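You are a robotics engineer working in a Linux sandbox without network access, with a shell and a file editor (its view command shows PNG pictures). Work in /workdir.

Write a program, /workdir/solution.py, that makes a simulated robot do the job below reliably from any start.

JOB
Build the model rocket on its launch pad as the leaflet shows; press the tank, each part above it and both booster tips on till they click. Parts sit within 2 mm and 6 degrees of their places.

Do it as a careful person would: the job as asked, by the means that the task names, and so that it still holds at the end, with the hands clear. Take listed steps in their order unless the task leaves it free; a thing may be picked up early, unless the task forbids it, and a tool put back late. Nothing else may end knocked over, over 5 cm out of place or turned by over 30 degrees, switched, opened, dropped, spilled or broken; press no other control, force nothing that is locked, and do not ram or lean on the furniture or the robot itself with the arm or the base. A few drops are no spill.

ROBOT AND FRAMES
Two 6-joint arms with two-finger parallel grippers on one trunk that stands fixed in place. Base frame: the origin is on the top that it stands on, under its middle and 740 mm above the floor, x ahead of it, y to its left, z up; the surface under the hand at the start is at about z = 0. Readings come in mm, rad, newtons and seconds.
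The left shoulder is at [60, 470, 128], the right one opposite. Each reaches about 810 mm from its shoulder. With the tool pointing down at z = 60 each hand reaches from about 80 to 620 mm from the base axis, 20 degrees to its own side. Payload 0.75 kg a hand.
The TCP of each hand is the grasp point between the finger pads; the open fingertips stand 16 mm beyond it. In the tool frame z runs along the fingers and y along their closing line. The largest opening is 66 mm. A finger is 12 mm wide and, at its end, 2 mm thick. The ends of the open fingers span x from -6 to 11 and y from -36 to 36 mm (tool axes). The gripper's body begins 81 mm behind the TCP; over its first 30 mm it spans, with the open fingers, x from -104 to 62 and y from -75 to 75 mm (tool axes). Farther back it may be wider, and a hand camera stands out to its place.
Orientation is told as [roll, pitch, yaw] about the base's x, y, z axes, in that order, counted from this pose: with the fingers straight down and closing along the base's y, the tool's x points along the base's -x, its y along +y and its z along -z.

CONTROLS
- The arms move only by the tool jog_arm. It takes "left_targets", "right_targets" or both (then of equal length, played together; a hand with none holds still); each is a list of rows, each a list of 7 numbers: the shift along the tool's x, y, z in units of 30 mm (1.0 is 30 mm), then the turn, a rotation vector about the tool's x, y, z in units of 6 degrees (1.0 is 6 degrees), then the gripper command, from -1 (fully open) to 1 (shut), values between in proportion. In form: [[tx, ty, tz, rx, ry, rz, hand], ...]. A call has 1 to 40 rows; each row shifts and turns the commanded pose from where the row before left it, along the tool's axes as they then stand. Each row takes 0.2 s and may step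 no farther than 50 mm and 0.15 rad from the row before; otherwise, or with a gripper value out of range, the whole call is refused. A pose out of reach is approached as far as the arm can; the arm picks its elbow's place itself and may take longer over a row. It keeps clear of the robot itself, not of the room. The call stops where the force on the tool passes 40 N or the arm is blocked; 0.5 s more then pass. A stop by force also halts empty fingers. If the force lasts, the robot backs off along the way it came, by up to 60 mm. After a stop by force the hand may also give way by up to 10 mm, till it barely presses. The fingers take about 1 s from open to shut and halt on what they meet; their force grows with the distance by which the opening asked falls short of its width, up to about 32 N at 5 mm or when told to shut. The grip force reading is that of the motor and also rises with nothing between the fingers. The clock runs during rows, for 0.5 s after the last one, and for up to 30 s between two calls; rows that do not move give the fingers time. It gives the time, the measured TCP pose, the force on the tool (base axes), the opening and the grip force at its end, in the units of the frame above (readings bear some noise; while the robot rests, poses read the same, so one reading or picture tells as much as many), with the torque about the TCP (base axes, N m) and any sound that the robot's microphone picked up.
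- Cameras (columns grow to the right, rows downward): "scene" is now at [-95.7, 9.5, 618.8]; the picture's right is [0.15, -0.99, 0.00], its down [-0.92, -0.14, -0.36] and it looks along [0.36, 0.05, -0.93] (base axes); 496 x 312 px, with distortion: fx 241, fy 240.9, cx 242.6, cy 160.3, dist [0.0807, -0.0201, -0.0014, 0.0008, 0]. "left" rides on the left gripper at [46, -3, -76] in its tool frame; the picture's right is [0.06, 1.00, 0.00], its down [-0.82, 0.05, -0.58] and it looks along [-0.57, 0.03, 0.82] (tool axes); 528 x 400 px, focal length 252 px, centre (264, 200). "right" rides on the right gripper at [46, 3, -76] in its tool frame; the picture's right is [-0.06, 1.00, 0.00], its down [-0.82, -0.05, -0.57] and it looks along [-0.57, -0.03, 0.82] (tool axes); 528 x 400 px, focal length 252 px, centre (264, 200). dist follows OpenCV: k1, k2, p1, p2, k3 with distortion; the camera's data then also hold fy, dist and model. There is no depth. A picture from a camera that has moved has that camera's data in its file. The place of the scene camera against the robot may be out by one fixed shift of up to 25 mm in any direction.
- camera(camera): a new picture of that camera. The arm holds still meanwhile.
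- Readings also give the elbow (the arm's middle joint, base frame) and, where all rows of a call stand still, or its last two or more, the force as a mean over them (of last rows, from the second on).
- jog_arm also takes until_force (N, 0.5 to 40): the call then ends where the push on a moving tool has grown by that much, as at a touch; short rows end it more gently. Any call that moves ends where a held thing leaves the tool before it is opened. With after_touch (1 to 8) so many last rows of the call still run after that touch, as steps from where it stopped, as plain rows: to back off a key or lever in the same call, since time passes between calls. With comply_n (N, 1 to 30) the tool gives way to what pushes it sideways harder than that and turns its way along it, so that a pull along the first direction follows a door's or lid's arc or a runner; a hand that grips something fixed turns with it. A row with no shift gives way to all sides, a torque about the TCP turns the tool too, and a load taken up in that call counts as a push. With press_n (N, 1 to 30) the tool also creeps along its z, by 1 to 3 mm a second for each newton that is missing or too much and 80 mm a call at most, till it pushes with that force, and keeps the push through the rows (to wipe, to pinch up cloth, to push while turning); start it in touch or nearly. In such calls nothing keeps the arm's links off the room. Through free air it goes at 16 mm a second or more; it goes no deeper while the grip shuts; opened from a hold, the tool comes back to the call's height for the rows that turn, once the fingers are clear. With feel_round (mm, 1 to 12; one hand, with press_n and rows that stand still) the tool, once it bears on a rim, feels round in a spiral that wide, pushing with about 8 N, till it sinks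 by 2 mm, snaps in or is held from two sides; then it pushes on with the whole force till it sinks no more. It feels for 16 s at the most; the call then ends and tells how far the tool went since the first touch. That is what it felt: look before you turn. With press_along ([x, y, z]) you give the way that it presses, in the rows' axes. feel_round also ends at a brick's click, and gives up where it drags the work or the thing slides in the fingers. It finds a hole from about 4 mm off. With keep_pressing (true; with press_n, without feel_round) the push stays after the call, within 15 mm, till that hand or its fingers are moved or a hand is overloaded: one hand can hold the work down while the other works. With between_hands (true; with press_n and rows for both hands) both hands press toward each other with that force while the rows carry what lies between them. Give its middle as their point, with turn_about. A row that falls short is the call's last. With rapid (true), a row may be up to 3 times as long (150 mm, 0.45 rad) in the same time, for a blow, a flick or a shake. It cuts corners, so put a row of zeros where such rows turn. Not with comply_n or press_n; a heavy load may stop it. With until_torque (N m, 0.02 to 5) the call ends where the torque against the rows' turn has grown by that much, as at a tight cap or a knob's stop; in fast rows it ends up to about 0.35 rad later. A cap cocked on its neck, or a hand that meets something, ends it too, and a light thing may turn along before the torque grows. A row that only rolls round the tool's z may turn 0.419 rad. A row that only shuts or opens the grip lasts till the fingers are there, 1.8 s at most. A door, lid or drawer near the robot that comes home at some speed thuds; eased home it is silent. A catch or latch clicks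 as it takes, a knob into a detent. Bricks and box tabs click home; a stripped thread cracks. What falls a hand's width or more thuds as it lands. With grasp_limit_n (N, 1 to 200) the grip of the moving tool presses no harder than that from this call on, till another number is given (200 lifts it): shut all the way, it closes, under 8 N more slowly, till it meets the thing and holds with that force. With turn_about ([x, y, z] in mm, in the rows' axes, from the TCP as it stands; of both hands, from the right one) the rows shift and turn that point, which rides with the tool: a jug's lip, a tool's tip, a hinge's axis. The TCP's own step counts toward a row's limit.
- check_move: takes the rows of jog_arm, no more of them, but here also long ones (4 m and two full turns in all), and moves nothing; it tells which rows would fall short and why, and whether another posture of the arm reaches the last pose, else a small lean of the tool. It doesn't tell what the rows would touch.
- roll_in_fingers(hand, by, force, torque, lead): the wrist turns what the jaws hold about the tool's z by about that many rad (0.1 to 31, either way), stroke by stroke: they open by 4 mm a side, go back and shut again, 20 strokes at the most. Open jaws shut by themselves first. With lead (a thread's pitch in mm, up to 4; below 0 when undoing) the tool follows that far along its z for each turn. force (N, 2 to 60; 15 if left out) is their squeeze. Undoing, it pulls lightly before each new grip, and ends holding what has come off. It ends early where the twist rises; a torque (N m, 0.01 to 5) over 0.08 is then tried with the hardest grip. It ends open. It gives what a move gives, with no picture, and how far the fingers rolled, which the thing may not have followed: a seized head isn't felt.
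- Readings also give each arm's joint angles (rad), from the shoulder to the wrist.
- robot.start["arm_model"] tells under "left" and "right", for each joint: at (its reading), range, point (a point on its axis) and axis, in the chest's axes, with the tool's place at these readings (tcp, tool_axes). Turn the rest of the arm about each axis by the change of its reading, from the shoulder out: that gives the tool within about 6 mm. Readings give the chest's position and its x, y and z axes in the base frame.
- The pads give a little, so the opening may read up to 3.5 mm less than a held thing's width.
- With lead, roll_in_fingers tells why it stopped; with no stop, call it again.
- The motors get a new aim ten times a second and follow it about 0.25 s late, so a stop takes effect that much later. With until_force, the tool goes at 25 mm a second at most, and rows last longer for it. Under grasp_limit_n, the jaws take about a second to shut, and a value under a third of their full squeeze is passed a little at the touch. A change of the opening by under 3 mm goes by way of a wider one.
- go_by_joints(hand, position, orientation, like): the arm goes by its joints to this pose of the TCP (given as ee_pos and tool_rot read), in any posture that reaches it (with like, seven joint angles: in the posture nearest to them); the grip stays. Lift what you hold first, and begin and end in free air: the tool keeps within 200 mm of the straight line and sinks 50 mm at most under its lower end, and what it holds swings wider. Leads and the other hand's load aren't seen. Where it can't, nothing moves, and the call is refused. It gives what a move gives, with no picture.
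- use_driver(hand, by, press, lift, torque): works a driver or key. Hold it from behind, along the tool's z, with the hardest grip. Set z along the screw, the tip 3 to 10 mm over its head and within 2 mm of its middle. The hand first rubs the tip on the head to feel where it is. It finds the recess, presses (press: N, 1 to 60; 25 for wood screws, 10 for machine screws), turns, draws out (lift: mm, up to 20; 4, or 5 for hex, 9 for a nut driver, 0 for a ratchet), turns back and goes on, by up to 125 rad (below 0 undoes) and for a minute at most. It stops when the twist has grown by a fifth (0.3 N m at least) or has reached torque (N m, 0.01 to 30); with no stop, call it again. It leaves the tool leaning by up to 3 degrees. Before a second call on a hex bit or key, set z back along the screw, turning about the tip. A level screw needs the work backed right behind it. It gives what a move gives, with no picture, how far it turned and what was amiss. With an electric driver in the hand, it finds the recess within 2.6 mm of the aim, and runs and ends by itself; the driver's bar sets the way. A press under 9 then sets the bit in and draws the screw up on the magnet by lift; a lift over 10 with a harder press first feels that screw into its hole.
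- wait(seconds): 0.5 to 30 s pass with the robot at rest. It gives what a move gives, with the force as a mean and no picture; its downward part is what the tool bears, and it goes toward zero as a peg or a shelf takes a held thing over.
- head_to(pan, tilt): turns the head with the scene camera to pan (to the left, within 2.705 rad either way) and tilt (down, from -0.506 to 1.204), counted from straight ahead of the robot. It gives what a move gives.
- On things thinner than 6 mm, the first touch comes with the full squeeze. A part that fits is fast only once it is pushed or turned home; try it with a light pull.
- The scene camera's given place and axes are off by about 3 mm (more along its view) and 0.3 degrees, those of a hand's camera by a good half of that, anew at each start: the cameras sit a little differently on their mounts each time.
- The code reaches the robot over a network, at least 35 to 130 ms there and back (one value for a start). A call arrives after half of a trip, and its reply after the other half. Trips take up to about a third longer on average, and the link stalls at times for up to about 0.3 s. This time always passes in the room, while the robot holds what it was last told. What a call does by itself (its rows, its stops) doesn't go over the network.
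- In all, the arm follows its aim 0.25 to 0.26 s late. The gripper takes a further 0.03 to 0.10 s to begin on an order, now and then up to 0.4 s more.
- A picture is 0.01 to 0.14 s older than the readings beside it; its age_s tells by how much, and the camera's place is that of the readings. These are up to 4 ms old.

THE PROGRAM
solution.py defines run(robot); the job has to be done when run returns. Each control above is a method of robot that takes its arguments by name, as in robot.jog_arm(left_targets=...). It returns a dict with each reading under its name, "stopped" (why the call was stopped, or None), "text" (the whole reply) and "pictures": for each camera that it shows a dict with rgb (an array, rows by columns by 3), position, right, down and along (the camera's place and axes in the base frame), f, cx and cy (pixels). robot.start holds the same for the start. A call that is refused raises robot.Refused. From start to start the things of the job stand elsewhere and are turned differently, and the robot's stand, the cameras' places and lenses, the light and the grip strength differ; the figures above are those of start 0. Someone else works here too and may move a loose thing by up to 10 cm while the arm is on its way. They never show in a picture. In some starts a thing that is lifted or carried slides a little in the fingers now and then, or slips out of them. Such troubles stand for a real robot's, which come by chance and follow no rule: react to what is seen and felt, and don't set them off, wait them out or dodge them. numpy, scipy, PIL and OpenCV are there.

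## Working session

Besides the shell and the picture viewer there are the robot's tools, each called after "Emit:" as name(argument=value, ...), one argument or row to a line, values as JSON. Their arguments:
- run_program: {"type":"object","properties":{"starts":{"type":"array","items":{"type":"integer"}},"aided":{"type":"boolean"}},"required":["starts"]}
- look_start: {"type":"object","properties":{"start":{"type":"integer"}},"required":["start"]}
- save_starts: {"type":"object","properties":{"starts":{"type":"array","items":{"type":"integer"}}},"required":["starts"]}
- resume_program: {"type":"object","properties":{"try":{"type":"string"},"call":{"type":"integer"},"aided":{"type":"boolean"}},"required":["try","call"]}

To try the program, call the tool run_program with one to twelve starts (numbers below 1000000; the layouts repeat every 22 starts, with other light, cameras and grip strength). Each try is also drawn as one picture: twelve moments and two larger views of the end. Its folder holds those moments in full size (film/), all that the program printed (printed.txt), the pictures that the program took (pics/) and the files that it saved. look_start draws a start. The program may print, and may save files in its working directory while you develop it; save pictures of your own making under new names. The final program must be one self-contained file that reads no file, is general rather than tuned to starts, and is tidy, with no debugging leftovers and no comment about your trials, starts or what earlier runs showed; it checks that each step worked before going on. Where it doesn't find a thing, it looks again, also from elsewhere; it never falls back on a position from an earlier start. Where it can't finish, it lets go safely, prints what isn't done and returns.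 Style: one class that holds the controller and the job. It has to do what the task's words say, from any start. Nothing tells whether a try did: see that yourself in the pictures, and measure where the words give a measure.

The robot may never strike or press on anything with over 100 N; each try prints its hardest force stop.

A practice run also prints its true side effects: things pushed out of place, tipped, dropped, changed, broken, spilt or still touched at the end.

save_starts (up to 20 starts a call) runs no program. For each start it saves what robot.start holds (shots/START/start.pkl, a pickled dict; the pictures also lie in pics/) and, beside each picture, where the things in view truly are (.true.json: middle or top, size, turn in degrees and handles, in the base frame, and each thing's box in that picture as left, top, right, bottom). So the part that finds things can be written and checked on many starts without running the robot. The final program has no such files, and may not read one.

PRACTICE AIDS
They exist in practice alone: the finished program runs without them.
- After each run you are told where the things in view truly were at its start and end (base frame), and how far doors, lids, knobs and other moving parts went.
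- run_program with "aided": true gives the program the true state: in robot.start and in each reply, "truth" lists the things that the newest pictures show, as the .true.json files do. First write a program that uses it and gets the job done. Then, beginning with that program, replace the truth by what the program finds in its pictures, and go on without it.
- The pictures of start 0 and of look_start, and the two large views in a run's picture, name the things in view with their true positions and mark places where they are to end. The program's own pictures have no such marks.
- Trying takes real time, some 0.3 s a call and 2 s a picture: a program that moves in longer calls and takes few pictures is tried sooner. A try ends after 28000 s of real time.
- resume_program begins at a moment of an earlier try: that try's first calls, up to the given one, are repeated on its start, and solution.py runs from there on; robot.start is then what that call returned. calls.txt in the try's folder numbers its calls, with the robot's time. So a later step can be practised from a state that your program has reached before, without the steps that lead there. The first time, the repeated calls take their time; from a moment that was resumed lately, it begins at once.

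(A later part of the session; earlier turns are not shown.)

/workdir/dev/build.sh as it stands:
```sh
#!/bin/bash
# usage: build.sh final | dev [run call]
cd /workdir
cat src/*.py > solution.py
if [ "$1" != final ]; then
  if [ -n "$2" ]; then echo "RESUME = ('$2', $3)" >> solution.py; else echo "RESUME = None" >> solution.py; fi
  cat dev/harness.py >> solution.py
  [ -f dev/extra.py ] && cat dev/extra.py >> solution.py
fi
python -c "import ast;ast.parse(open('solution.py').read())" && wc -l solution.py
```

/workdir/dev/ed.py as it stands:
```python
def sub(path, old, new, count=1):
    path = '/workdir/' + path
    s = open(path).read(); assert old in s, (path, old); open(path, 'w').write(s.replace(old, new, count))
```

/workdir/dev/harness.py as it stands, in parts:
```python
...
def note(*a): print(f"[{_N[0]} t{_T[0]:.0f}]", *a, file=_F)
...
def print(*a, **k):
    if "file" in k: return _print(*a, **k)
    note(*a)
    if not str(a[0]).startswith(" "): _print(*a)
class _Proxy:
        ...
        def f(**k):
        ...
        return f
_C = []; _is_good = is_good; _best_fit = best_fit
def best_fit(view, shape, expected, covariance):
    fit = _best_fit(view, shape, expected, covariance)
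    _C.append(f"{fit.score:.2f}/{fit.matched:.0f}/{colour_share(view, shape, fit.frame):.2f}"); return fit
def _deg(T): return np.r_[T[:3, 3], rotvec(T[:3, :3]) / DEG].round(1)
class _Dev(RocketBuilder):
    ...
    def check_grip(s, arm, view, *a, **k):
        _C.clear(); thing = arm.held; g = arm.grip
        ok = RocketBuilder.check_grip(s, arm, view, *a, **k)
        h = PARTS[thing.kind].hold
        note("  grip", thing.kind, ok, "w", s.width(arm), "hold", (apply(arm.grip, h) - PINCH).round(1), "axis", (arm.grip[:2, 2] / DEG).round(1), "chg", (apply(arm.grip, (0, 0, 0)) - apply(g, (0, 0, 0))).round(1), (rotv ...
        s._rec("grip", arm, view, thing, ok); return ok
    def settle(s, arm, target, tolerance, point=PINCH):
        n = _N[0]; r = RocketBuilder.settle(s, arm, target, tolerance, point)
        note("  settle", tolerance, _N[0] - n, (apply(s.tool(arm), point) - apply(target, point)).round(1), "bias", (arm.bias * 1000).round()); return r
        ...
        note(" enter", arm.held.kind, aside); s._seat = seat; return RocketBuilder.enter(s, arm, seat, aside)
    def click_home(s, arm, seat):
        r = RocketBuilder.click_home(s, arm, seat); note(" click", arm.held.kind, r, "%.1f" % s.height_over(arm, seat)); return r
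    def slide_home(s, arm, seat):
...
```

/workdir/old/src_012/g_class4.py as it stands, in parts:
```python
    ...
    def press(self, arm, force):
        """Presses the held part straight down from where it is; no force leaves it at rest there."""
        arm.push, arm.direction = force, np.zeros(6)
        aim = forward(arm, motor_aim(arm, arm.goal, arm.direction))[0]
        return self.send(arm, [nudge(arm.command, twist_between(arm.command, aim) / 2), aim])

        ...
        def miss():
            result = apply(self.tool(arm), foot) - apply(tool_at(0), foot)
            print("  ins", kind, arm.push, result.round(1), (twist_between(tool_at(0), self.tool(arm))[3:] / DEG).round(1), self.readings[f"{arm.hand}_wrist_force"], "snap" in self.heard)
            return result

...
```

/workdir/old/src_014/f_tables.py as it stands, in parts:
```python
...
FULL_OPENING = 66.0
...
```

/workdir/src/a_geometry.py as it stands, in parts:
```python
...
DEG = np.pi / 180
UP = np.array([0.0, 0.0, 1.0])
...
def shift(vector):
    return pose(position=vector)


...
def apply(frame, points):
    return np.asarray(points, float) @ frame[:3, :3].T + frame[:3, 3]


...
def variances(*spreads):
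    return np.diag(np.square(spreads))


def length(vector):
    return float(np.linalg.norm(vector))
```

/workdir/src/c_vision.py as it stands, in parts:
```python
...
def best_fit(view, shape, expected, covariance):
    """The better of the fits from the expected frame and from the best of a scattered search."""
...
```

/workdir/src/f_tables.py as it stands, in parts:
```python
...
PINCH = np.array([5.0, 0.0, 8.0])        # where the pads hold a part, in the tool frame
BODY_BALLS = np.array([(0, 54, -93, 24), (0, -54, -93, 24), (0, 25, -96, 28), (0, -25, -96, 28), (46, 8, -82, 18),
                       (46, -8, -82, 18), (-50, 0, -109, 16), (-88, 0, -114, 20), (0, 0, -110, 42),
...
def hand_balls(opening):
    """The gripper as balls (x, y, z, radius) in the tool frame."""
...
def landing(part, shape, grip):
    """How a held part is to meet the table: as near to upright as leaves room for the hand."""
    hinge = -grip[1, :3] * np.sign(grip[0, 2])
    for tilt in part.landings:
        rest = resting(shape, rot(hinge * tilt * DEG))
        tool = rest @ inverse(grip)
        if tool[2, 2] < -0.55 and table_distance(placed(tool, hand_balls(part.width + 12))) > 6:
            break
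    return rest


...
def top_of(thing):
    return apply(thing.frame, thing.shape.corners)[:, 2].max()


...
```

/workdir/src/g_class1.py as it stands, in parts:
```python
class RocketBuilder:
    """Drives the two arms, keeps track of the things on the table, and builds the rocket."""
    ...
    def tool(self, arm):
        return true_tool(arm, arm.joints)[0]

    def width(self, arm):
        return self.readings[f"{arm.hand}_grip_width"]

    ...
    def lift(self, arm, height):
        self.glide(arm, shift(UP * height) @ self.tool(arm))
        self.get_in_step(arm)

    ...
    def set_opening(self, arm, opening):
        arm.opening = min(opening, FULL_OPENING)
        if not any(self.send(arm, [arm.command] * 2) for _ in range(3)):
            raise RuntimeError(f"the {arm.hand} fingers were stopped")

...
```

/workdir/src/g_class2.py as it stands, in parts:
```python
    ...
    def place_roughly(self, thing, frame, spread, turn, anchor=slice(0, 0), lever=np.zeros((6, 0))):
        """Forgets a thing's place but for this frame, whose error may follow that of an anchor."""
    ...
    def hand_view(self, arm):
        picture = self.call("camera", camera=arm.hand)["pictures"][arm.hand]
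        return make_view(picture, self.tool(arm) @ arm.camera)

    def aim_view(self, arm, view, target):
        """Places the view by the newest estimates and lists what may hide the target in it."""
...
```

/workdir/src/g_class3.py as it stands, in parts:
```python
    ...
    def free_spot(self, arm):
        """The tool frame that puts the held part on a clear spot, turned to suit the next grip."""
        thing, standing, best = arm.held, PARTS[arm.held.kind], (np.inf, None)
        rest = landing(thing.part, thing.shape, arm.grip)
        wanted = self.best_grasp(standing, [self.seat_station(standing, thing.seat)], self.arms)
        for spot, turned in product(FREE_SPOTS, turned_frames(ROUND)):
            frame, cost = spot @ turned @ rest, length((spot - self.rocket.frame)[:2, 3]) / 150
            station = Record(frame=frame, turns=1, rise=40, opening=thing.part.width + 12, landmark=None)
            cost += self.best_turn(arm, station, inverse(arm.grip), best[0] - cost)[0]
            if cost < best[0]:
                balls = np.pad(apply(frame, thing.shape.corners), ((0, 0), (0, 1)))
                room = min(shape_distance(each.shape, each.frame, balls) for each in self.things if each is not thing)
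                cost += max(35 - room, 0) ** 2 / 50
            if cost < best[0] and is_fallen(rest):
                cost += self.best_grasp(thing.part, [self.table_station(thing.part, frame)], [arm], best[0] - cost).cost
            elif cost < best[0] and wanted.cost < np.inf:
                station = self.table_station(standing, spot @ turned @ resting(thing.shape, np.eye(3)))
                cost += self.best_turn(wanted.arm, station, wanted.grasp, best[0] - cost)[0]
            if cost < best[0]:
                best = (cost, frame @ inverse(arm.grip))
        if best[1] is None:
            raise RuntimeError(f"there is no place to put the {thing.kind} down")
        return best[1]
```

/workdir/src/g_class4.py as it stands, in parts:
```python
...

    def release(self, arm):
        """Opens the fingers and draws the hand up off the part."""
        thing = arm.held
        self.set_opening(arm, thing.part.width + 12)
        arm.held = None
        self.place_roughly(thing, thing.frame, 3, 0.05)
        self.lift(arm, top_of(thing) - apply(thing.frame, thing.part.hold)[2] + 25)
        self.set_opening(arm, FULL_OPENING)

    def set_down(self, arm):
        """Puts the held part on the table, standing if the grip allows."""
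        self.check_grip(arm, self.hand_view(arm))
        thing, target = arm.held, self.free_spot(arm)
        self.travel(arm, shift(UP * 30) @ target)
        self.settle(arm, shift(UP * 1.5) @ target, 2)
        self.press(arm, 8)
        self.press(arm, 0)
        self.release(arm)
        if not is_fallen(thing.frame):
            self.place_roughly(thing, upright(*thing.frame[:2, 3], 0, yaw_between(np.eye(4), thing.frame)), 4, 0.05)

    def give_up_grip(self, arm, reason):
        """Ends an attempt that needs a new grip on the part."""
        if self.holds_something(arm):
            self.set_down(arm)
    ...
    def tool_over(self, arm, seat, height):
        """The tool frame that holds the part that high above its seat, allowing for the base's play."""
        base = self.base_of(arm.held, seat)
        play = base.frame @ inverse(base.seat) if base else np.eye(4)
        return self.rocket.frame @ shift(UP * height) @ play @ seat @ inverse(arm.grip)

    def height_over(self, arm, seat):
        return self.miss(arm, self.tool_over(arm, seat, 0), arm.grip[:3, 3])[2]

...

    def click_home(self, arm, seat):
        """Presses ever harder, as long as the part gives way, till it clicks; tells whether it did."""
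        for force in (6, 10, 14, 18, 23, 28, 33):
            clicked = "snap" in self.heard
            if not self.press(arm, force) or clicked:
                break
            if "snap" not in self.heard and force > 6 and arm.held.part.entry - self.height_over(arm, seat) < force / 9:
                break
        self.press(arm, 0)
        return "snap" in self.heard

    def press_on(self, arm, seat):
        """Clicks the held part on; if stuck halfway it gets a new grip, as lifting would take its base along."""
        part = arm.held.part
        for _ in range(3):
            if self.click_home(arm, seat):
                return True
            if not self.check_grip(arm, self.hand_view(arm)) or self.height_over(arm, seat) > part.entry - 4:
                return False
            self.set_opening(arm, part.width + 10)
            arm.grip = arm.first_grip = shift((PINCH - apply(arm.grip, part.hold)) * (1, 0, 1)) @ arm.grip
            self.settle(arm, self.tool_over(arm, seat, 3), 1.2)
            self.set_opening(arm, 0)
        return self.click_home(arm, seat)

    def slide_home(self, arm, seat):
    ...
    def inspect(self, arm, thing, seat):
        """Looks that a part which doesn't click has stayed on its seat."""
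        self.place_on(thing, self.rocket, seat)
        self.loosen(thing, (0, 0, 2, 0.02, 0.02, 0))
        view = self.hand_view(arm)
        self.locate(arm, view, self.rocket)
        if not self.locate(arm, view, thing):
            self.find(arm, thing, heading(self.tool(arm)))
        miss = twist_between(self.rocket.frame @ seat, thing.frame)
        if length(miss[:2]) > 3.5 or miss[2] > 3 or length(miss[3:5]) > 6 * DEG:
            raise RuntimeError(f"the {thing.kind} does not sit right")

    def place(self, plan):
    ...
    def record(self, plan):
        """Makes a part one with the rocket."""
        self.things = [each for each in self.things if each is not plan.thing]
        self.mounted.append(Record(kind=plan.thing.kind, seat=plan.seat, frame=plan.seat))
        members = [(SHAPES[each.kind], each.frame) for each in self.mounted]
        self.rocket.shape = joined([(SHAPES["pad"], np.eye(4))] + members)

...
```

```bash
cd /workdir; mv dev/extra.py dev/extra_cycles.py; cat dev/ed.py; cat dev/extra_weak.py; cd dev; python - <<'EOF'
from ed import sub
sub('src/g_class4.py', '''    def release(self, arm):
        """Opens the fingers and draws the hand up off the part."""
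        thing = arm.held
        self.set_opening(arm, thing.part.width + 12)
        arm.held = None
        self.place_roughly(thing, thing.frame, 3, 0.05)
        self.lift(arm, top_of(thing) - apply(thing.frame, thing.part.hold)[2] + 25)
        self.set_opening(arm, FULL_OPENING)
''', '''    def clings(self, arm, thing):
        """Looks whether a part that was let go has risen with the hand."""
        view = self.hand_view(arm)
        self.aim_view(arm, view, thing)
        del view.blockers[1:]
        left, risen = (best_fit(view, thing.shape, frame, variances(4, 4, 1, 0.02, 0.02, 0.03))
                       for frame in (thing.frame, self.tool(arm) @ arm.grip))
        return risen.score > max(left.score + 0.1, 0.5) and risen.frame[2, 3] > thing.frame[2, 3] + 6

    def release(self, arm, fast=False):
        """Opens the fingers and draws the hand up; off a part that is fast on the rocket, first by a little."""
        thing, tool, arm.held = arm.held, self.tool(arm), None
        self.place_roughly(thing, thing.frame, 3, 0.05)
        self.set_opening(arm, thing.part.width + LEEWAY)
        for _ in range(3 if fast else 0):
            self.settle(arm, shift(UP * 11) @ tool, 1.5)
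            if not self.clings(arm, thing):
                break
            self.settle(arm, tool, 1.5)
            self.set_opening(arm, 0)
            self.set_opening(arm, thing.part.width + LEEWAY)
        self.lift(arm, top_of(thing) + 25 - apply(self.tool(arm), thing.part.pinch)[2])
        self.set_opening(arm, FULL_OPENING)
''')
sub('src/g_class4.py', '''    def click_home(self, arm, seat):
        """Presses ever harder, as long as the part gives way, till it clicks; tells whether it did."""
        for force in (6, 10, 14, 18, 23, 28, 33):
            clicked = "snap" in self.heard
            if not self.press(arm, force) or clicked:
                break
            if "snap" not in self.heard and force > 6 and arm.held.part.entry - self.height_over(arm, seat) < force / 9:
                break
        self.press(arm, 0)
        return "snap" in self.heard

    def press_on(self, arm, seat):
        """Clicks the held part on; if stuck halfway it gets a new grip, as lifting would take its base along."""
        part = arm.held.part
        for _ in range(3):
            if self.click_home(arm, seat):
                return True
            if not self.check_grip(arm, self.hand_view(arm)) or self.height_over(arm, seat) > part.entry - 4:
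                return False
            self.set_opening(arm, part.width + 10)
            arm.grip = arm.first_grip = shift((PINCH - apply(arm.grip, part.hold)) * (1, 0, 1)) @ arm.grip
            self.settle(arm, self.tool_over(arm, seat, 3), 1.2)
            self.set_opening(arm, 0)
        return self.click_home(arm, seat)
''', '''    def clicked(self):
        return "snap" in self.heard

    def click_home(self, arm, seat, wary):
        """Presses ever harder till the part clicks, if wary only while it gives way; tells whether it did."""
        for force in (6, 10, 14, 18, 23, 28, 33):
            last = self.clicked()
            if not self.press(arm, force) or last:
                break
            depth = arm.held.part.entry - self.height_over(arm, seat)
            if wary and force > 6 and depth < force / 9 and not self.clicked():
                break
        self.press(arm, 0)
        return self.clicked()

    def press_on(self, arm, seat):
        """Presses the held part on; tells whether it went down its peg.

        One that is down without a click is gripped anew and pressed again, but never drawn off,
        as that would take its base along.
        """
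        part = arm.held.part
        if self.click_home(arm, seat, wary=True):
            return True
        if not self.check_grip(arm, self.hand_view(arm)) or self.height_over(arm, seat) > part.entry - 4:
            return False
        for _ in range(2):
            height = max(self.height_over(arm, seat), -2)
            self.set_opening(arm, part.width + LEEWAY)
            arm.grip = arm.first_grip = shift((PINCH - apply(arm.grip, part.hold)) * (1, 0, 1)) @ arm.grip
            self.settle(arm, self.tool_over(arm, seat, height), 1.2)
            self.set_opening(arm, 0)
            if self.click_home(arm, seat, wary=False):
                break
            self.check_grip(arm, self.hand_view(arm))
        return True
''')
sub('src/g_class4.py', '''        """Looks that a part which doesn't click has stayed on its seat."""''', '''        """Looks that a part which gave no click has stayed on its seat."""''')
sub('src/g_class4.py', '''        if length(miss[:2]) > 3.5 or miss[2] > 3 or length(miss[3:5]) > 6 * DEG:
            raise RuntimeError(f"the {thing.kind} does not sit right")
''', '''        if length(miss[:2]) > 3.5 or miss[2] > (5 if thing.part.clicks else 3) or length(miss[3:5]) > 6 * DEG:
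            raise RuntimeError(f"the {thing.kind} does not sit right")
        if thing.part.clicks:
            print(f"No click was heard from the {thing.kind}, but it was pressed hard and sits on its seat.")
''')
sub('src/g_class4.py', '''        try:
            self.release(arm)
        finally:
            if thing.part.clicks:
                self.record(plan)
        if not thing.part.clicks:
''', '''        clicked = thing.part.clicks and self.clicked()
        try:
            self.release(arm, fast=thing.part.clicks)
        finally:
            if clicked:
                self.record(plan)
        if not clicked:
''')
sub('src/f_tables.py', 'hand_balls(part.width + 12)', 'hand_balls(part.width + LEEWAY)')
sub('src/g_class3.py', 'opening=thing.part.width + 12', 'opening=thing.part.width + LEEWAY')
sub('src/f_tables.py', '''BODY_BALLS = np.array''', '''LEEWAY = 14                              # how much wider than a part the fingers open to let it go
BODY_BALLS = np.array''')
sub('dev/harness.py', '''    def click_home(s, arm, seat):
        r = RocketBuilder.click_home(s, arm, seat);''', '''    def clings(s, arm, thing):
        _C.clear(); _FITS.clear(); r = RocketBuilder.clings(s, arm, thing)
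        note("  clings", thing.kind, r, "w", s.width(arm), "rise %.1f" % ((s.tool(arm) @ arm.grip)[2, 3] - thing.frame[2, 3]), *_C, *[(f.frame[:3, 3] - thing.frame[:3, 3]).round(1) for f in _FITS]); return r
    def click_home(s, arm, seat, wary):
        r = RocketBuilder.click_home(s, arm, seat, wary);''')
sub('dev/harness.py', '''    fit = _best_fit(view, shape, expected, covariance)
''', '''    fit = _best_fit(view, shape, expected, covariance); _FITS.append(fit); del _FITS[:-4]
''')
sub('dev/harness.py', '_C = []; ', '_C = []; _FITS = []; ')
EOF
sed -n '/^def best_fit/,/^def is_good/p' ../src/c_vision.py; sed -n '/^def fit_edges/,/^def best_fit/p' ../src/c_vision.py
```

```text
def sub(path, old, new, count=1):
    path = '/workdir/' + path
    s = open(path).read(); assert old in s, (path, old); open(path, 'w').write(s.replace(old, new, count))
# ---- dev: the first press of each part ends before the click
_ch = _Dev.click_home; _done = set(); _ho = _Dev.height_over; _lie = [0]
def _weak(s, arm, seat):
    if len(s.mounted) in _done: return _ch(s, arm, seat)
    _done.add(len(s.mounted))
    for f in (5, 7): s.press(arm, f)
    s.press(arm, 0); note(" WEAK", s.height_over(arm, seat)); _lie[0] = 1
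    return "snap" in s.heard
def _low(s, arm, seat):
    h = _ho(s, arm, seat) - 4 * _lie[0]; _lie[0] = 0; return h
_Dev.click_home = _weak; _Dev.height_over = _low
def best_fit(view, shape, expected, covariance):
    """The better of the fits from the expected frame and from the best of a scattered search."""
    scattered = scatter_search(view, shape, expected, covariance)
    fits = [fit_edges(view, shape, expected, expected, covariance),
            fit_edges(view, shape, scattered, expected, covariance, (2, 1, 0.5))]
    return max(fits, key=lambda fit: fit.score)


def fit_edges(view, shape, start, expected, covariance, blurs=(4, 2, 1, 0.5)):
    """Moves a shape from `start` till its edges lie on those of the picture.

    `expected` and `covariance` are the prior. The result has the frame, the share of edges that
    matched (score; samples that coincide in the picture count as one), and the picture's own
    information matrix and pull about the frame's origin.
    """
    frame, prior = start, np.linalg.inv(covariance)
    for blur in blurs:
        points, tangents = visible_edges(view, shape, frame)
        if len(points) < 12:
            return Record(frame=frame, score=0.0, matched=0.0)
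        placed = apply(frame, points)
        pixels, normals = edge_normals(view, placed, tangents @ frame[:3, :3].T)
        offsets, strengths = edges_across(view, pixels, normals, np.ceil(2.5 * blur + 1))
        local = apply(inverse(view.frame), placed)
        slopes = np.c_[normals, -(normals * local[:, :2]).sum(1) / local[:, 2]] * view.focal[0] / local[:, 2:]
        slopes = slopes @ view.frame[:3, :3].T
        jacobian = np.c_[slopes, np.cross(placed - frame[:3, 3], slopes)]
        for _ in range(5):
            gaps = offsets - ((project(view, apply(frame, points)) - pixels) * normals).sum(1)[:, None]
            shares = strengths * np.exp(-0.5 * (gaps / blur) ** 2)
            total = shares.sum(1)
            weights = total / (total + 0.1)
            weighted = jacobian.T * weights / (2 * blur) ** 2
            information, pull = weighted @ jacobian, weighted @ ((shares * gaps).sum(1) / (total + 1e-9))
            step = np.linalg.solve(information + prior, pull + prior @ twist_between(frame, expected))
            frame = nudge(frame, step)
    apart = np.linalg.norm(pixels - pixels[:, None], axis=2) * local[:, 2] / view.focal[0]
    crowding = np.exp(-2 * (apart / SAMPLE_SPACING) ** 2).sum(0)
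    return Record(frame=frame, expected=expected, score=np.average(weights, weights=1 / crowding),
                  matched=weights.sum(), information=information, pull=pull - information @ step)


def best_fit(view, shape, expected, covariance):
```

```bash
cd /workdir/dev; python - <<'EOF'
from ed import sub
sub('src/g_class4.py', '''    def clings(self, arm, thing):
        """Looks whether a part that was let go has risen with the hand."""
        view = self.hand_view(arm)
        self.aim_view(arm, view, thing)
        del view.blockers[1:]
        left, risen = (best_fit(view, thing.shape, frame, variances(4, 4, 1, 0.02, 0.02, 0.03))
                       for frame in (thing.frame, self.tool(arm) @ arm.grip))
        return risen.score > max(left.score + 0.1, 0.5) and risen.frame[2, 3] > thing.frame[2, 3] + 6
''', '''    def clings(self, arm, thing, tool):
        """Raises the opened hand a little from this frame, and looks whether the part comes along."""
        self.settle(arm, shift(UP * 11) @ tool, 1.5)
        view = self.hand_view(arm)
        self.aim_view(arm, view, thing)
        del view.blockers[1:]
        left, risen = (best_fit(view, thing.shape, shift(UP * rise) @ thing.frame, variances(4, 4, 1, 0.02, 0.02, 0.03))
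                       for rise in (0, 11))
        return risen.score > max(left.score + 0.1, 0.5) and risen.frame[2, 3] > thing.frame[2, 3] + 6
''')
sub('src/g_class4.py', '''        """Opens the fingers and draws the hand up; off a part that is fast on the rocket, first by a little."""''',
 '''        """Opens the fingers and draws the hand up, making sure not to lift the rocket by a part that is fast."""''')
sub('src/g_class4.py', '''            self.settle(arm, shift(UP * 11) @ tool, 1.5)
            if not self.clings(arm, thing):
''', '''            if not self.clings(arm, thing, tool):
''')
sub('src/g_class4.py', '''        clicked = thing.part.clicks and self.clicked()
''', '''        clicked = thing.part.clicks and self.clicked()
        if clicked:
            thing.frame = self.tool_over(arm, seat, 0) @ arm.grip
''')
sub('dev/harness.py', '''    def clings(s, arm, thing):
        _C.clear(); _FITS.clear(); r = RocketBuilder.clings(s, arm, thing)''', '''    def clings(s, arm, thing, tool):
        _C.clear(); _FITS.clear(); r = RocketBuilder.clings(s, arm, thing, tool)''')
EOF
cat > extra.py <<'EOF'
# ---- dev: some clicks go unheard, and some parts are not let go at the first opening
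_mode = [None]; _tricked = set()
def _m(s):
    if _mode[0] is None: _mode[0] = int(abs(s.robot.start["left_ee_pos"][0]) * 10) % 2; note("MODE", _mode[0])
    return (_mode[0] + len(s.mounted)) % 2
_clicked = _Dev.clicked; _clings = _Dev.clings; _open = _Dev.set_opening; _release = _Dev.release; _skip = [0]
_Dev.clicked = lambda s: _clicked(s) and not _m(s)
def _rel(s, arm, fast=False):
    _skip[0] = fast and not _m(s); return _release(s, arm, fast)
def _op(s, arm, opening):
    if _skip[0]: _skip[0] = 0; note(" CLING TRICK"); return
    return _open(s, arm, opening)
_Dev.release = _rel; _Dev.set_opening = _op
EOF
cd ..; dev/build.sh dev; cd dev; timeout 500 python fake.py 3 2>&1 | tail -5; cd ..; dev/build.sh dev; awk 'length>120' src/*.py
```

```text
1950 solution.py
No click was heard from the tank, but it was pressed hard and sits on its seat.
No click was heard from the tip, but it was pressed hard and sits on its seat.
No click was heard from the upper stage, but it was pressed hard and sits on its seat.
The rocket is built.
1950 solution.py
```

Emit:
run_program(
  starts=[102,67,35,60],
)

```text
start 102: the program ran to its end; ended at 945 s after 732 calls; force stops 0; side effects: none; picture: runs/030_start102/film.png
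truly, at the start (base frame, mm): launch pad middle [223.0, -5.0, 18.0], turned 37.0 degrees; tail section middle [57.0, -130.0, 36.0], turned -163.0 degrees; fin middle [114.0, 337.0, 32.0], turned 0.0 degrees; fin middle [114.0, 291.0, 32.0], turned 0.0 degrees; fin middle [114.0, 245.0, 32.0], turned 0.0 degrees; fin middle [115.0, 199.0, 32.0], turned 0.0 degrees; booster middle [372.0, 410.0, 48.0], turned 146.0 degrees; booster middle [300.0, 454.0, 48.0], turned -74.0 degrees; fuel tank middle [168.0, -182.0, 34.0], turned -15.0 degrees; booster tip middle [70.0, 63.0, 15.0], turned -68.0 degrees; booster tip middle [-21.0, 229.0, 15.0], turned 17.0 degrees; stage adapter middle [230.0, -290.0, 16.0], turned 118.0 degrees; upper stage middle [428.0, -223.0, 25.0], turned 170.0 degrees; nose cone middle [319.0, -247.0, 24.0], turned 129.0 degrees; leaflet middle [465.0, 132.0, 133.0], turned -82.0 degrees; booster stand middle [244.0, 345.0, 18.0], turned -90.0 degrees
truly, at the end (base frame, mm): launch pad middle [221.0, -6.0, 18.0], turned 38.0 degrees; tail section middle [221.0, -6.0, 52.0], turned -143.0 degrees; fin middle [215.0, -48.0, 49.0], turned -98.0 degrees; fin middle [180.0, 1.0, 49.0], turned 172.0 degrees; fin middle [228.0, 36.0, 49.0], turned 82.0 degrees; booster middle [189.0, -30.0, 78.0], turned -143.0 degrees; booster middle [253.0, 18.0, 78.0], turned -41.0 degrees; fuel tank middle [221.0, -6.0, 110.0], turned 37.0 degrees; booster tip middle [189.0, -30.0, 133.0], turned -125.0 degrees; booster tip middle [253.0, 18.0, 133.0], turned 9.0 degrees; stage adapter middle [221.0, -6.0, 150.0], turned 144.0 degrees; upper stage middle [221.0, -6.0, 181.0], turned -150.0 degrees; nose cone middle [221.0, -6.0, 220.0], turned 151.0 degrees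; booster stand middle [244.0, 345.0, 18.0], turned -90.0 degrees; fin rack middle [113.0, 273.0, 8.0], turned -90.0 degrees; leaflet middle [465.0, 132.0, 133.0], turned -82.0 degrees
Setback: the fin needs another grip to reach its seat.
Setback: the tip is not where it was.
No click was heard from the tip, but it was pressed hard and sits on its seat.
No click was heard from the adapter, but it was pressed hard and sits on its seat.
No click was heard from the nose, but it was pressed hard and sits on its seat.
The rocket is built.

start 67: the program ran to its end; ended at 906 s after 667 calls; force stops 0; side effects: none; picture: runs/030_start67/film.png
truly, at the start (base frame, mm): launch pad middle [156.0, 17.0, 18.0], turned -93.0 degrees; tail section middle [15.0, -143.0, 36.0], turned 9.0 degrees; fin middle [140.0, 329.0, 32.0], turned 2.0 degrees; fin middle [141.0, 283.0, 32.0], turned 2.0 degrees; fin middle [143.0, 237.0, 32.0], turned 2.0 degrees; fin middle [144.0, 191.0, 32.0], turned 2.0 degrees; booster middle [305.0, -47.0, 48.0], turned 129.0 degrees; booster middle [319.0, 42.0, 48.0], turned -60.0 degrees; fuel tank middle [155.0, -143.0, 34.0], turned 51.0 degrees; booster tip middle [248.0, 129.0, 15.0], turned -23.0 degrees; booster tip middle [8.0, 199.0, 15.0], turned 144.0 degrees; stage adapter middle [22.0, -290.0, 16.0], turned 90.0 degrees; upper stage middle [270.0, -221.0, 25.0], turned 9.0 degrees; nose cone middle [144.0, -311.0, 24.0], turned -69.0 degrees; leaflet middle [487.0, 3.0, 133.0], turned -84.0 degrees; booster stand middle [244.0, 295.0, 18.0], turned -90.0 degrees
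truly, at the end (base frame, mm): launch pad middle [155.0, 18.0, 18.0], turned -93.0 degrees; tail section middle [155.0, 18.0, 52.0], turned -93.0 degrees; fin middle [124.0, -10.0, 49.0], turned -138.0 degrees; fin middle [184.0, -13.0, 49.0], turned -48.0 degrees; fin middle [128.0, 50.0, 49.0], turned 132.0 degrees; booster middle [153.0, -22.0, 78.0], turned 47.0 degrees; booster middle [158.0, 58.0, 78.0], turned -75.0 degrees; fuel tank middle [155.0, 18.0, 110.0], turned 86.0 degrees; booster tip middle [158.0, 58.0, 134.0], turned -41.0 degrees; booster tip middle [153.0, -22.0, 133.0], turned 155.0 degrees; stage adapter middle [155.0, 18.0, 150.0], turned 88.0 degrees; upper stage middle [155.0, 17.0, 181.0], turned 49.0 degrees; nose cone middle [155.0, 17.0, 221.0], turned 103.0 degrees; booster stand middle [244.0, 295.0, 18.0], turned -90.0 degrees; fin rack middle [140.0, 265.0, 8.0], turned -88.0 degrees
No click was heard from the tank, but it was pressed hard and sits on its seat.
No click was heard from the tip, but it was pressed hard and sits on its seat.
No click was heard from the upper stage, but it was pressed hard and sits on its seat.
The rocket is built.

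start 35: the program ran to its end; ended at 840 s after 630 calls; force stops 0; side effects: none; picture: runs/030_start35/film.png
truly, at the start (base frame, mm): launch pad middle [234.0, 47.0, 18.0], turned -36.0 degrees; tail section middle [-2.0, -147.0, 36.0], turned 16.0 degrees; fin middle [69.0, 279.0, 32.0], turned -32.0 degrees; fin middle [45.0, 240.0, 32.0], turned -32.0 degrees; fin middle [21.0, 201.0, 32.0], turned -32.0 degrees; fin middle [-3.0, 162.0, 32.0], turned -32.0 degrees; booster middle [168.0, 245.0, 48.0], turned -162.0 degrees; booster middle [264.0, 230.0, 48.0], turned -149.0 degrees; fuel tank middle [178.0, -229.0, 34.0], turned 125.0 degrees; booster tip middle [236.0, -135.0, 15.0], turned 6.0 degrees; booster tip middle [315.0, 219.0, 15.0], turned 175.0 degrees; stage adapter middle [292.0, -270.0, 16.0], turned -44.0 degrees; upper stage middle [124.0, -131.0, 25.0], turned 12.0 degrees; nose cone middle [83.0, -206.0, 24.0], turned 133.0 degrees; leaflet middle [485.0, 25.0, 133.0], turned -90.0 degrees; booster stand middle [244.0, 345.0, 18.0], turned -90.0 degrees
truly, at the end (base frame, mm): launch pad middle [233.0, 46.0, 18.0], turned -36.0 degrees; tail section middle [232.0, 46.0, 52.0], turned -35.0 degrees; fin middle [226.0, 88.0, 49.0], turned 99.0 degrees; fin middle [239.0, 5.0, 49.0], turned -80.0 degrees; fin middle [191.0, 39.0, 49.0], turned -170.0 degrees; fin middle [274.0, 53.0, 49.0], turned 10.0 degrees; booster middle [265.0, 23.0, 78.0], turned -152.0 degrees; booster middle [200.0, 70.0, 78.0], turned 43.0 degrees; fuel tank middle [232.0, 46.0, 110.0], turned 145.0 degrees; booster tip middle [198.0, 71.0, 135.0], turned 23.0 degrees; booster tip middle [265.0, 22.0, 134.0], turned 174.0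 degrees; stage adapter middle [232.0, 46.0, 150.0], turned 28.0 degrees; upper stage middle [232.0, 46.0, 181.0], turned 7.0 degrees; nose cone middle [232.0, 46.0, 220.0], turned 127.0 degrees; booster stand middle [244.0, 345.0, 18.0], turned -90.0 degrees; fin rack middle [36.0, 229.0, 8.0], turned -121.0 degrees
Setback: the tank is not where it was.
No click was heard from the tank, but it was pressed hard and sits on its seat.
No click was heard from the tip, but it was pressed hard and sits on its seat.
No click was heard from the upper stage, but it was pressed hard and sits on its seat.
The rocket is built.

start 60: the program ran to its end; ended at 961 s after 730 calls; force stops 0; side effects: none; picture: runs/030_start60/film.png
truly, at the start (base frame, mm): launch pad middle [174.0, -15.0, 18.0], turned -87.0 degrees; tail section middle [209.0, -300.0, 36.0], turned 12.0 degrees; fin middle [100.0, 249.0, 32.0], turned -12.0 degrees; fin middle [90.0, 204.0, 32.0], turned -12.0 degrees; fin middle [81.0, 159.0, 32.0], turned -12.0 degrees; fin middle [72.0, 114.0, 32.0], turned -12.0 degrees; booster middle [185.0, 324.0, 48.0], turned -176.0 degrees; booster middle [114.0, 356.0, 48.0], turned 37.0 degrees; fuel tank middle [228.0, -399.0, 34.0], turned -14.0 degrees; booster tip middle [86.0, -224.0, 15.0], turned 26.0 degrees; booster tip middle [404.0, 259.0, 15.0], turned 120.0 degrees; stage adapter middle [1.0, -96.0, 16.0], turned -81.0 degrees; upper stage middle [357.0, -318.0, 25.0], turned -121.0 degrees; nose cone middle [217.0, -200.0, 24.0], turned 17.0 degrees; leaflet middle [449.0, -17.0, 133.0], turned -74.0 degrees; booster stand middle [244.0, 245.0, 18.0], turned -90.0 degrees
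truly, at the end (base frame, mm): launch pad middle [174.0, -16.0, 18.0], turned -86.0 degrees; tail section middle [174.0, -16.0, 52.0], turned 92.0 degrees; fin middle [203.0, 14.0, 49.0], turned 47.0 degrees; fin middle [143.0, 12.0, 49.0], turned 137.0 degrees; fin middle [145.0, -47.0, 49.0], turned -133.0 degrees; booster middle [175.0, -57.0, 78.0], turned 150.0 degrees; booster middle [172.0, 24.0, 78.0], turned 23.0 degrees; fuel tank middle [174.0, -16.0, 110.0], turned 92.0 degrees; booster tip middle [175.0, -56.0, 133.0], turned 43.0 degrees; booster tip middle [172.0, 24.0, 133.0], turned 85.0 degrees; stage adapter middle [174.0, -16.0, 150.0], turned 119.0 degrees; upper stage middle [174.0, -16.0, 181.0], turned -72.0 degrees; nose cone middle [174.0, -16.0, 220.0], turned 34.0 degrees; booster stand middle [244.0, 245.0, 18.0], turned -90.0 degrees; fin rack middle [85.0, 190.0, 8.0], turned -101.0 degrees
Setback: the tail is not where it was.
No click was heard from the tip, but it was pressed hard and sits on its seat.
Setback: the right arm stopped short.
No click was heard from the adapter, but it was pressed hard and sits on its seat.
No click was heard from the nose, but it was pressed hard and sits on its seat.
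The rocket is built.
```

```bash
cd /workdir; for r in runs/030_*; do echo == $r; grep "MODE\|clings\|  click\|inspect \(tank\|tip\|adapter\|upper\|nose\)\|Setback\|snap" $r/trace.txt | sed 's/! jog_arm None//; s/ t[0-9]*\]/]/' | cut -c1-150; done
```

```text
== runs/030_start102
[216] Setback: the fin needs another grip to reach its seat.
[291]  ['heard: snap']
[291] MODE 1
[293]  click tank True -0.7
[295]   clings tank True w 51.1 rise 8.4 0.39/167/0.70 0.76/272/0.68 [-1.  -1.   2.2] [-1.  -1.   8.5]
[302]   clings tank False w 65.4 rise 10.5 0.75/280/0.76 0.35/159/0.79 [-1.2 -1.4 -1.2] [-1.1 -1.6  6.7]
[418] Setback: the tip is not where it was.
[454]  ['heard: snap']
[458]  click tip False -3.3
[471]  click tip False -0.3
[483]  click tip False 0.1
[487]   clings tip False w 40.7 rise 11.8 0.87/40/1.00 0.50/23/0.99 [-2.3 -3.9  1.8] [-2.3 -1.7 10.4]
[491]  inspect tip [ 0.   0.3  1.1  0.1 -0.2 -0. ]
[527]  ['heard: snap']
[529]  click tip True 0.2
[531]   clings tip True w 25.5 rise 10.6 0.43/15/0.90 0.65/18/0.86 [-1.  -0.8 -0.2] [ 0.   2.  11.1]
[537]   clings tip False w 41.5 rise 10.3 0.66/32/0.93 0.30/16/0.69 [-1.1  1.1 -0.7] [-0.5  1.7 10.4]
[572]  ['heard: snap']
[576]  click adapter False -3.3
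[588]  click adapter False -4.0
[600]  click adapter False -3.7
[605]   clings adapter False w 66.3 rise 9.6 0.81/176/1.00 0.42/97/1.00 [0.1 0.5 0.1] [ 0.6 -3.7  7.5]
[609]  inspect adapter [ 0.   0.5 -1.4 -0.3  0.4 -0. ]
[642]  ['heard: snap']
[644]  click upper stage True -0.1
[647]   clings upper stage True w 36.0 rise 11.0 0.38/49/1.00 0.81/107/1.00 [1.8 3.9 4.6] [-1.5 -2.4 11. ]
[653]   clings upper stage False w 52.2 rise 10.8 0.82/134/1.00 0.40/61/0.61 [-0.5 -1.   0.7] [-0.7 -1.5 12. ]
[693]  ['heard: snap']
[698]  click nose False -3.4
[710]  click nose False -7.4
[722]  click nose False -7.2
[726]   clings nose False w 52.0 rise 9.4 0.83/57/1.00 0.38/28/0.82 [ 0.5  0.6 -0.2] [ 0.5  0.8 11. ]
[730]  inspect nose [ 0.4  1.1 -2.4 -1.   0.2 -0. ]
== runs/030_start35
[219] Setback: the tank is not where it was.
[252]  ['heard: snap']
[252] MODE 0
[256]  click tank False 0.5
[270]  click tank False 2.6
[282]  click tank False -1.3
[286]   clings tank False w 66.0 rise 11.4 0.80/276/0.85 0.37/133/0.70 [-0.   0.3 -1. ] [ 0.2  0.2 12.6]
[290]  inspect tank [ 0.  -0.   0.2  0.2 -0.1 -0.1]
[395]  ['heard: snap']
[397]  click tip True 0.2
[400]   clings tip False w 25.5 rise 11.0 0.63/16/1.00 0.69/16/1.00 [ 4.9 -2.9  0.7] [-0.4  1.1 10.7]
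[436]  click tip False 3.8
[450]  click tip False -1.9
[463]  click tip False -2.9
[467]   clings tip False w 40.8 rise 11.3 0.85/35/1.00 0.48/24/1.00 [-1.4 -1.1 -0.3] [-2.7  0.2 11. ]
[471]  inspect tip [-1.1  1.6  2.1  0.4  0.6  0. ]
[502]  ['heard: snap']
[504]  click adapter True 0.5
[507]   clings adapter True w 49.4 rise 9.6 0.50/91/1.00 0.81/141/1.00 [ 0.  -2.2  0.2] [ 0.2 -3.1  9.5]
[512]   clings adapter False w 65.7 rise 12.5 0.81/166/1.00 0.38/77/0.76 [0.7 0.7 0.1] [0.6 0.7 9.8]
[543]  ['heard: snap']
[550]  click upper stage False -8.9
[563]  click upper stage False -9.2
[568]  ['heard: snap']
[576]  click upper stage False -8.6
[580]   clings upper stage False w 51.8 rise 10.4 0.83/132/1.00 0.48/70/0.55 [1.2 1.7 0. ] [ 1.2  2.2 10. ]
[584]  inspect upper stage [-0.1 -0.1  0.  -0.2  0.1 -0. ]
[612]  ['heard: snap']
[614]  click nose True -0.0
[618]   clings nose True w 36.2 rise 8.5 0.46/21/0.99 0.78/41/1.00 [ 0.7  3.5 -0.2] [ 0.6 -1.5  8.6]
[625]   clings nose False w 51.9 rise 12.6 0.80/55/1.00 0.42/30/0.80 [-0.  -0.3 -0.4] [-0.  -0.4 10.8]
== runs/030_start60
[26] Setback: the tail is not where it was.
[280]  ['heard: snap']
[280] MODE 1
[282]  click tank True 0.6
[285]   clings tank True w 50.1 rise 11.6 0.39/152/0.76 0.76/260/0.78 [-0.3 -1.8  0.6] [-0.5 -1.4 11.6]
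[291]   clings tank False w 66.0 rise 13.8 0.74/263/0.79 0.41/163/0.78 [-0.3 -1.1  0.4] [-0.  -1.7  8.3]
[420]  ['heard: snap']
[425]  click tip False -4.4
[437]  click tip False -4.0
[451]  click tip False -3.2
[456]   clings tip False w 41.4 rise 11.8 0.87/40/1.00 0.52/25/1.00 [ 0.8 -0.3  0.4] [-1.6  2.5 12. ]
[460]  inspect tip [-0.1  0.3  0.7  0.1  0.2 -0. ]
[501]  ['heard: snap']
[503]  click tip True 0.1
[506]   clings tip True w 25.8 rise 10.6 0.62/23/0.99 0.82/22/1.00 [ 0.4 -6.9 -0.4] [ 0.2 -4.5 10.5]
[513]   clings tip False w 40.8 rise 11.5 0.82/40/1.00 0.47/22/0.99 [-0.8 -0.5  1. ] [-0.4 -0.3 10.7]
[533] Setback: the right arm stopped short.
[572]  ['heard: snap']
[575]  click adapter False -1.1
[587]  click adapter False -0.8
[601]  click adapter False -2.6
[605]   clings adapter False w 65.9 rise 11.2 0.81/179/1.00 0.43/90/1.00 [-0.1  0.  -0.2] [-2.9 -2.7  7.8]
[609]  inspect adapter [ 0.1  0.4 -1.6 -0.1  0.7 -0. ]
[642]  ['heard: snap']
[644]  click upper stage True 0.6
[647]   clings upper stage True w 36.9 rise 10.7 0.47/66/1.00 0.83/127/1.00 [ 0.9 -0.4  2.1] [-0.4 -1.8 10.7]
[654]   clings upper stage False w 51.9 rise 13.1 0.82/131/0.98 0.33/66/0.97 [-0.5  0.2  0.4] [-0.5 -0.   8.2]
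[689]  ['heard: snap']
[695]  click nose False 0.4
[708]  click nose False 0.5
[720]  click nose False 0.6
[724]   clings nose False w 51.7 rise 9.9 0.82/55/1.00 0.41/28/1.00 [ 0.1  1.4 -0.6] [ 0.6 -4.4 10.2]
[728]  inspect nose [-0.   0.9 -2.9 -1.   0.3 -0. ]
== runs/030_start67
[257]  ['heard: snap']
[257] MODE 0
[261]  click tank False 0.5
[274]  click tank False 0.7
[287]  click tank False -1.3
[291]   clings tank False w 66.1 rise 11.0 0.75/270/0.79 0.32/144/0.81 [-0.1  0.1 -0.2] [-0.2 -0.   8.5]
[295]  inspect tank [-0.4  0.1  0.3 -0.1  0.1 -0.6]
[409]  ['heard: snap']
[411]  click tip True 0.4
[413]   clings tip True w 25.4 rise 12.4 0.57/14/1.00 0.84/20/1.00 [ 0.3  1.7 -0.1] [-0.8  4.7 12.2]
[418]   clings tip False w 40.6 rise 10.3 0.86/40/1.00 0.48/24/1.00 [-0.7 -0.7  1.7] [-1.8  1.2  9.2]
[457]  ['heard: snap']
[461]  click tip False 1.3
[477]  click tip False 1.1
[490]  click tip False 4.8
[494]   clings tip False w 40.8 rise 10.7 0.69/33/1.00 0.28/17/0.90 [-0.2 -0.9 -1.7] [-0.3 -0.9 10.1]
[498]  inspect tip [-0.9  0.5  1.3  0.3 -0.3  0. ]
[534]  ['heard: snap']
[536]  click adapter True -1.0
[538]   clings adapter True w 49.2 rise 8.9 0.44/92/1.00 0.73/145/1.00 [0.7 0.6 4.4] [ 0.1 -1.5  8.7]
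[543]   clings adapter False w 65.5 rise 10.8 0.74/164/1.00 0.35/81/1.00 [-0.8  0.3 -1.1] [-0.  -6.3 10.9]
[576]  ['heard: snap']
[582]  click upper stage False -0.7
[594]  click upper stage False -1.7
[606]  click upper stage False -0.7
[610]   clings upper stage False w 51.6 rise 8.8 0.78/126/1.00 0.47/73/0.62 [ 0.1  0.6 -0.2] [-0.   1.  10.9]
[614]  inspect upper stage [-0.3 -0.2 -0.8 -1.1  0.2 -0. ]
[646]  ['heard: snap']
[648]  click nose True 0.1
[652]   clings nose True w 36.1 rise 11.2 0.57/33/1.00 0.79/47/1.00 [ 0.4 -0.2  0.4] [-0.  -0.5 11.6]
[659]   clings nose False w 52.1 rise 10.7 0.79/51/1.00 0.40/30/1.00 [ 0.4 -0.4  0.2] [ 0.4 -0.1 10.5]
```

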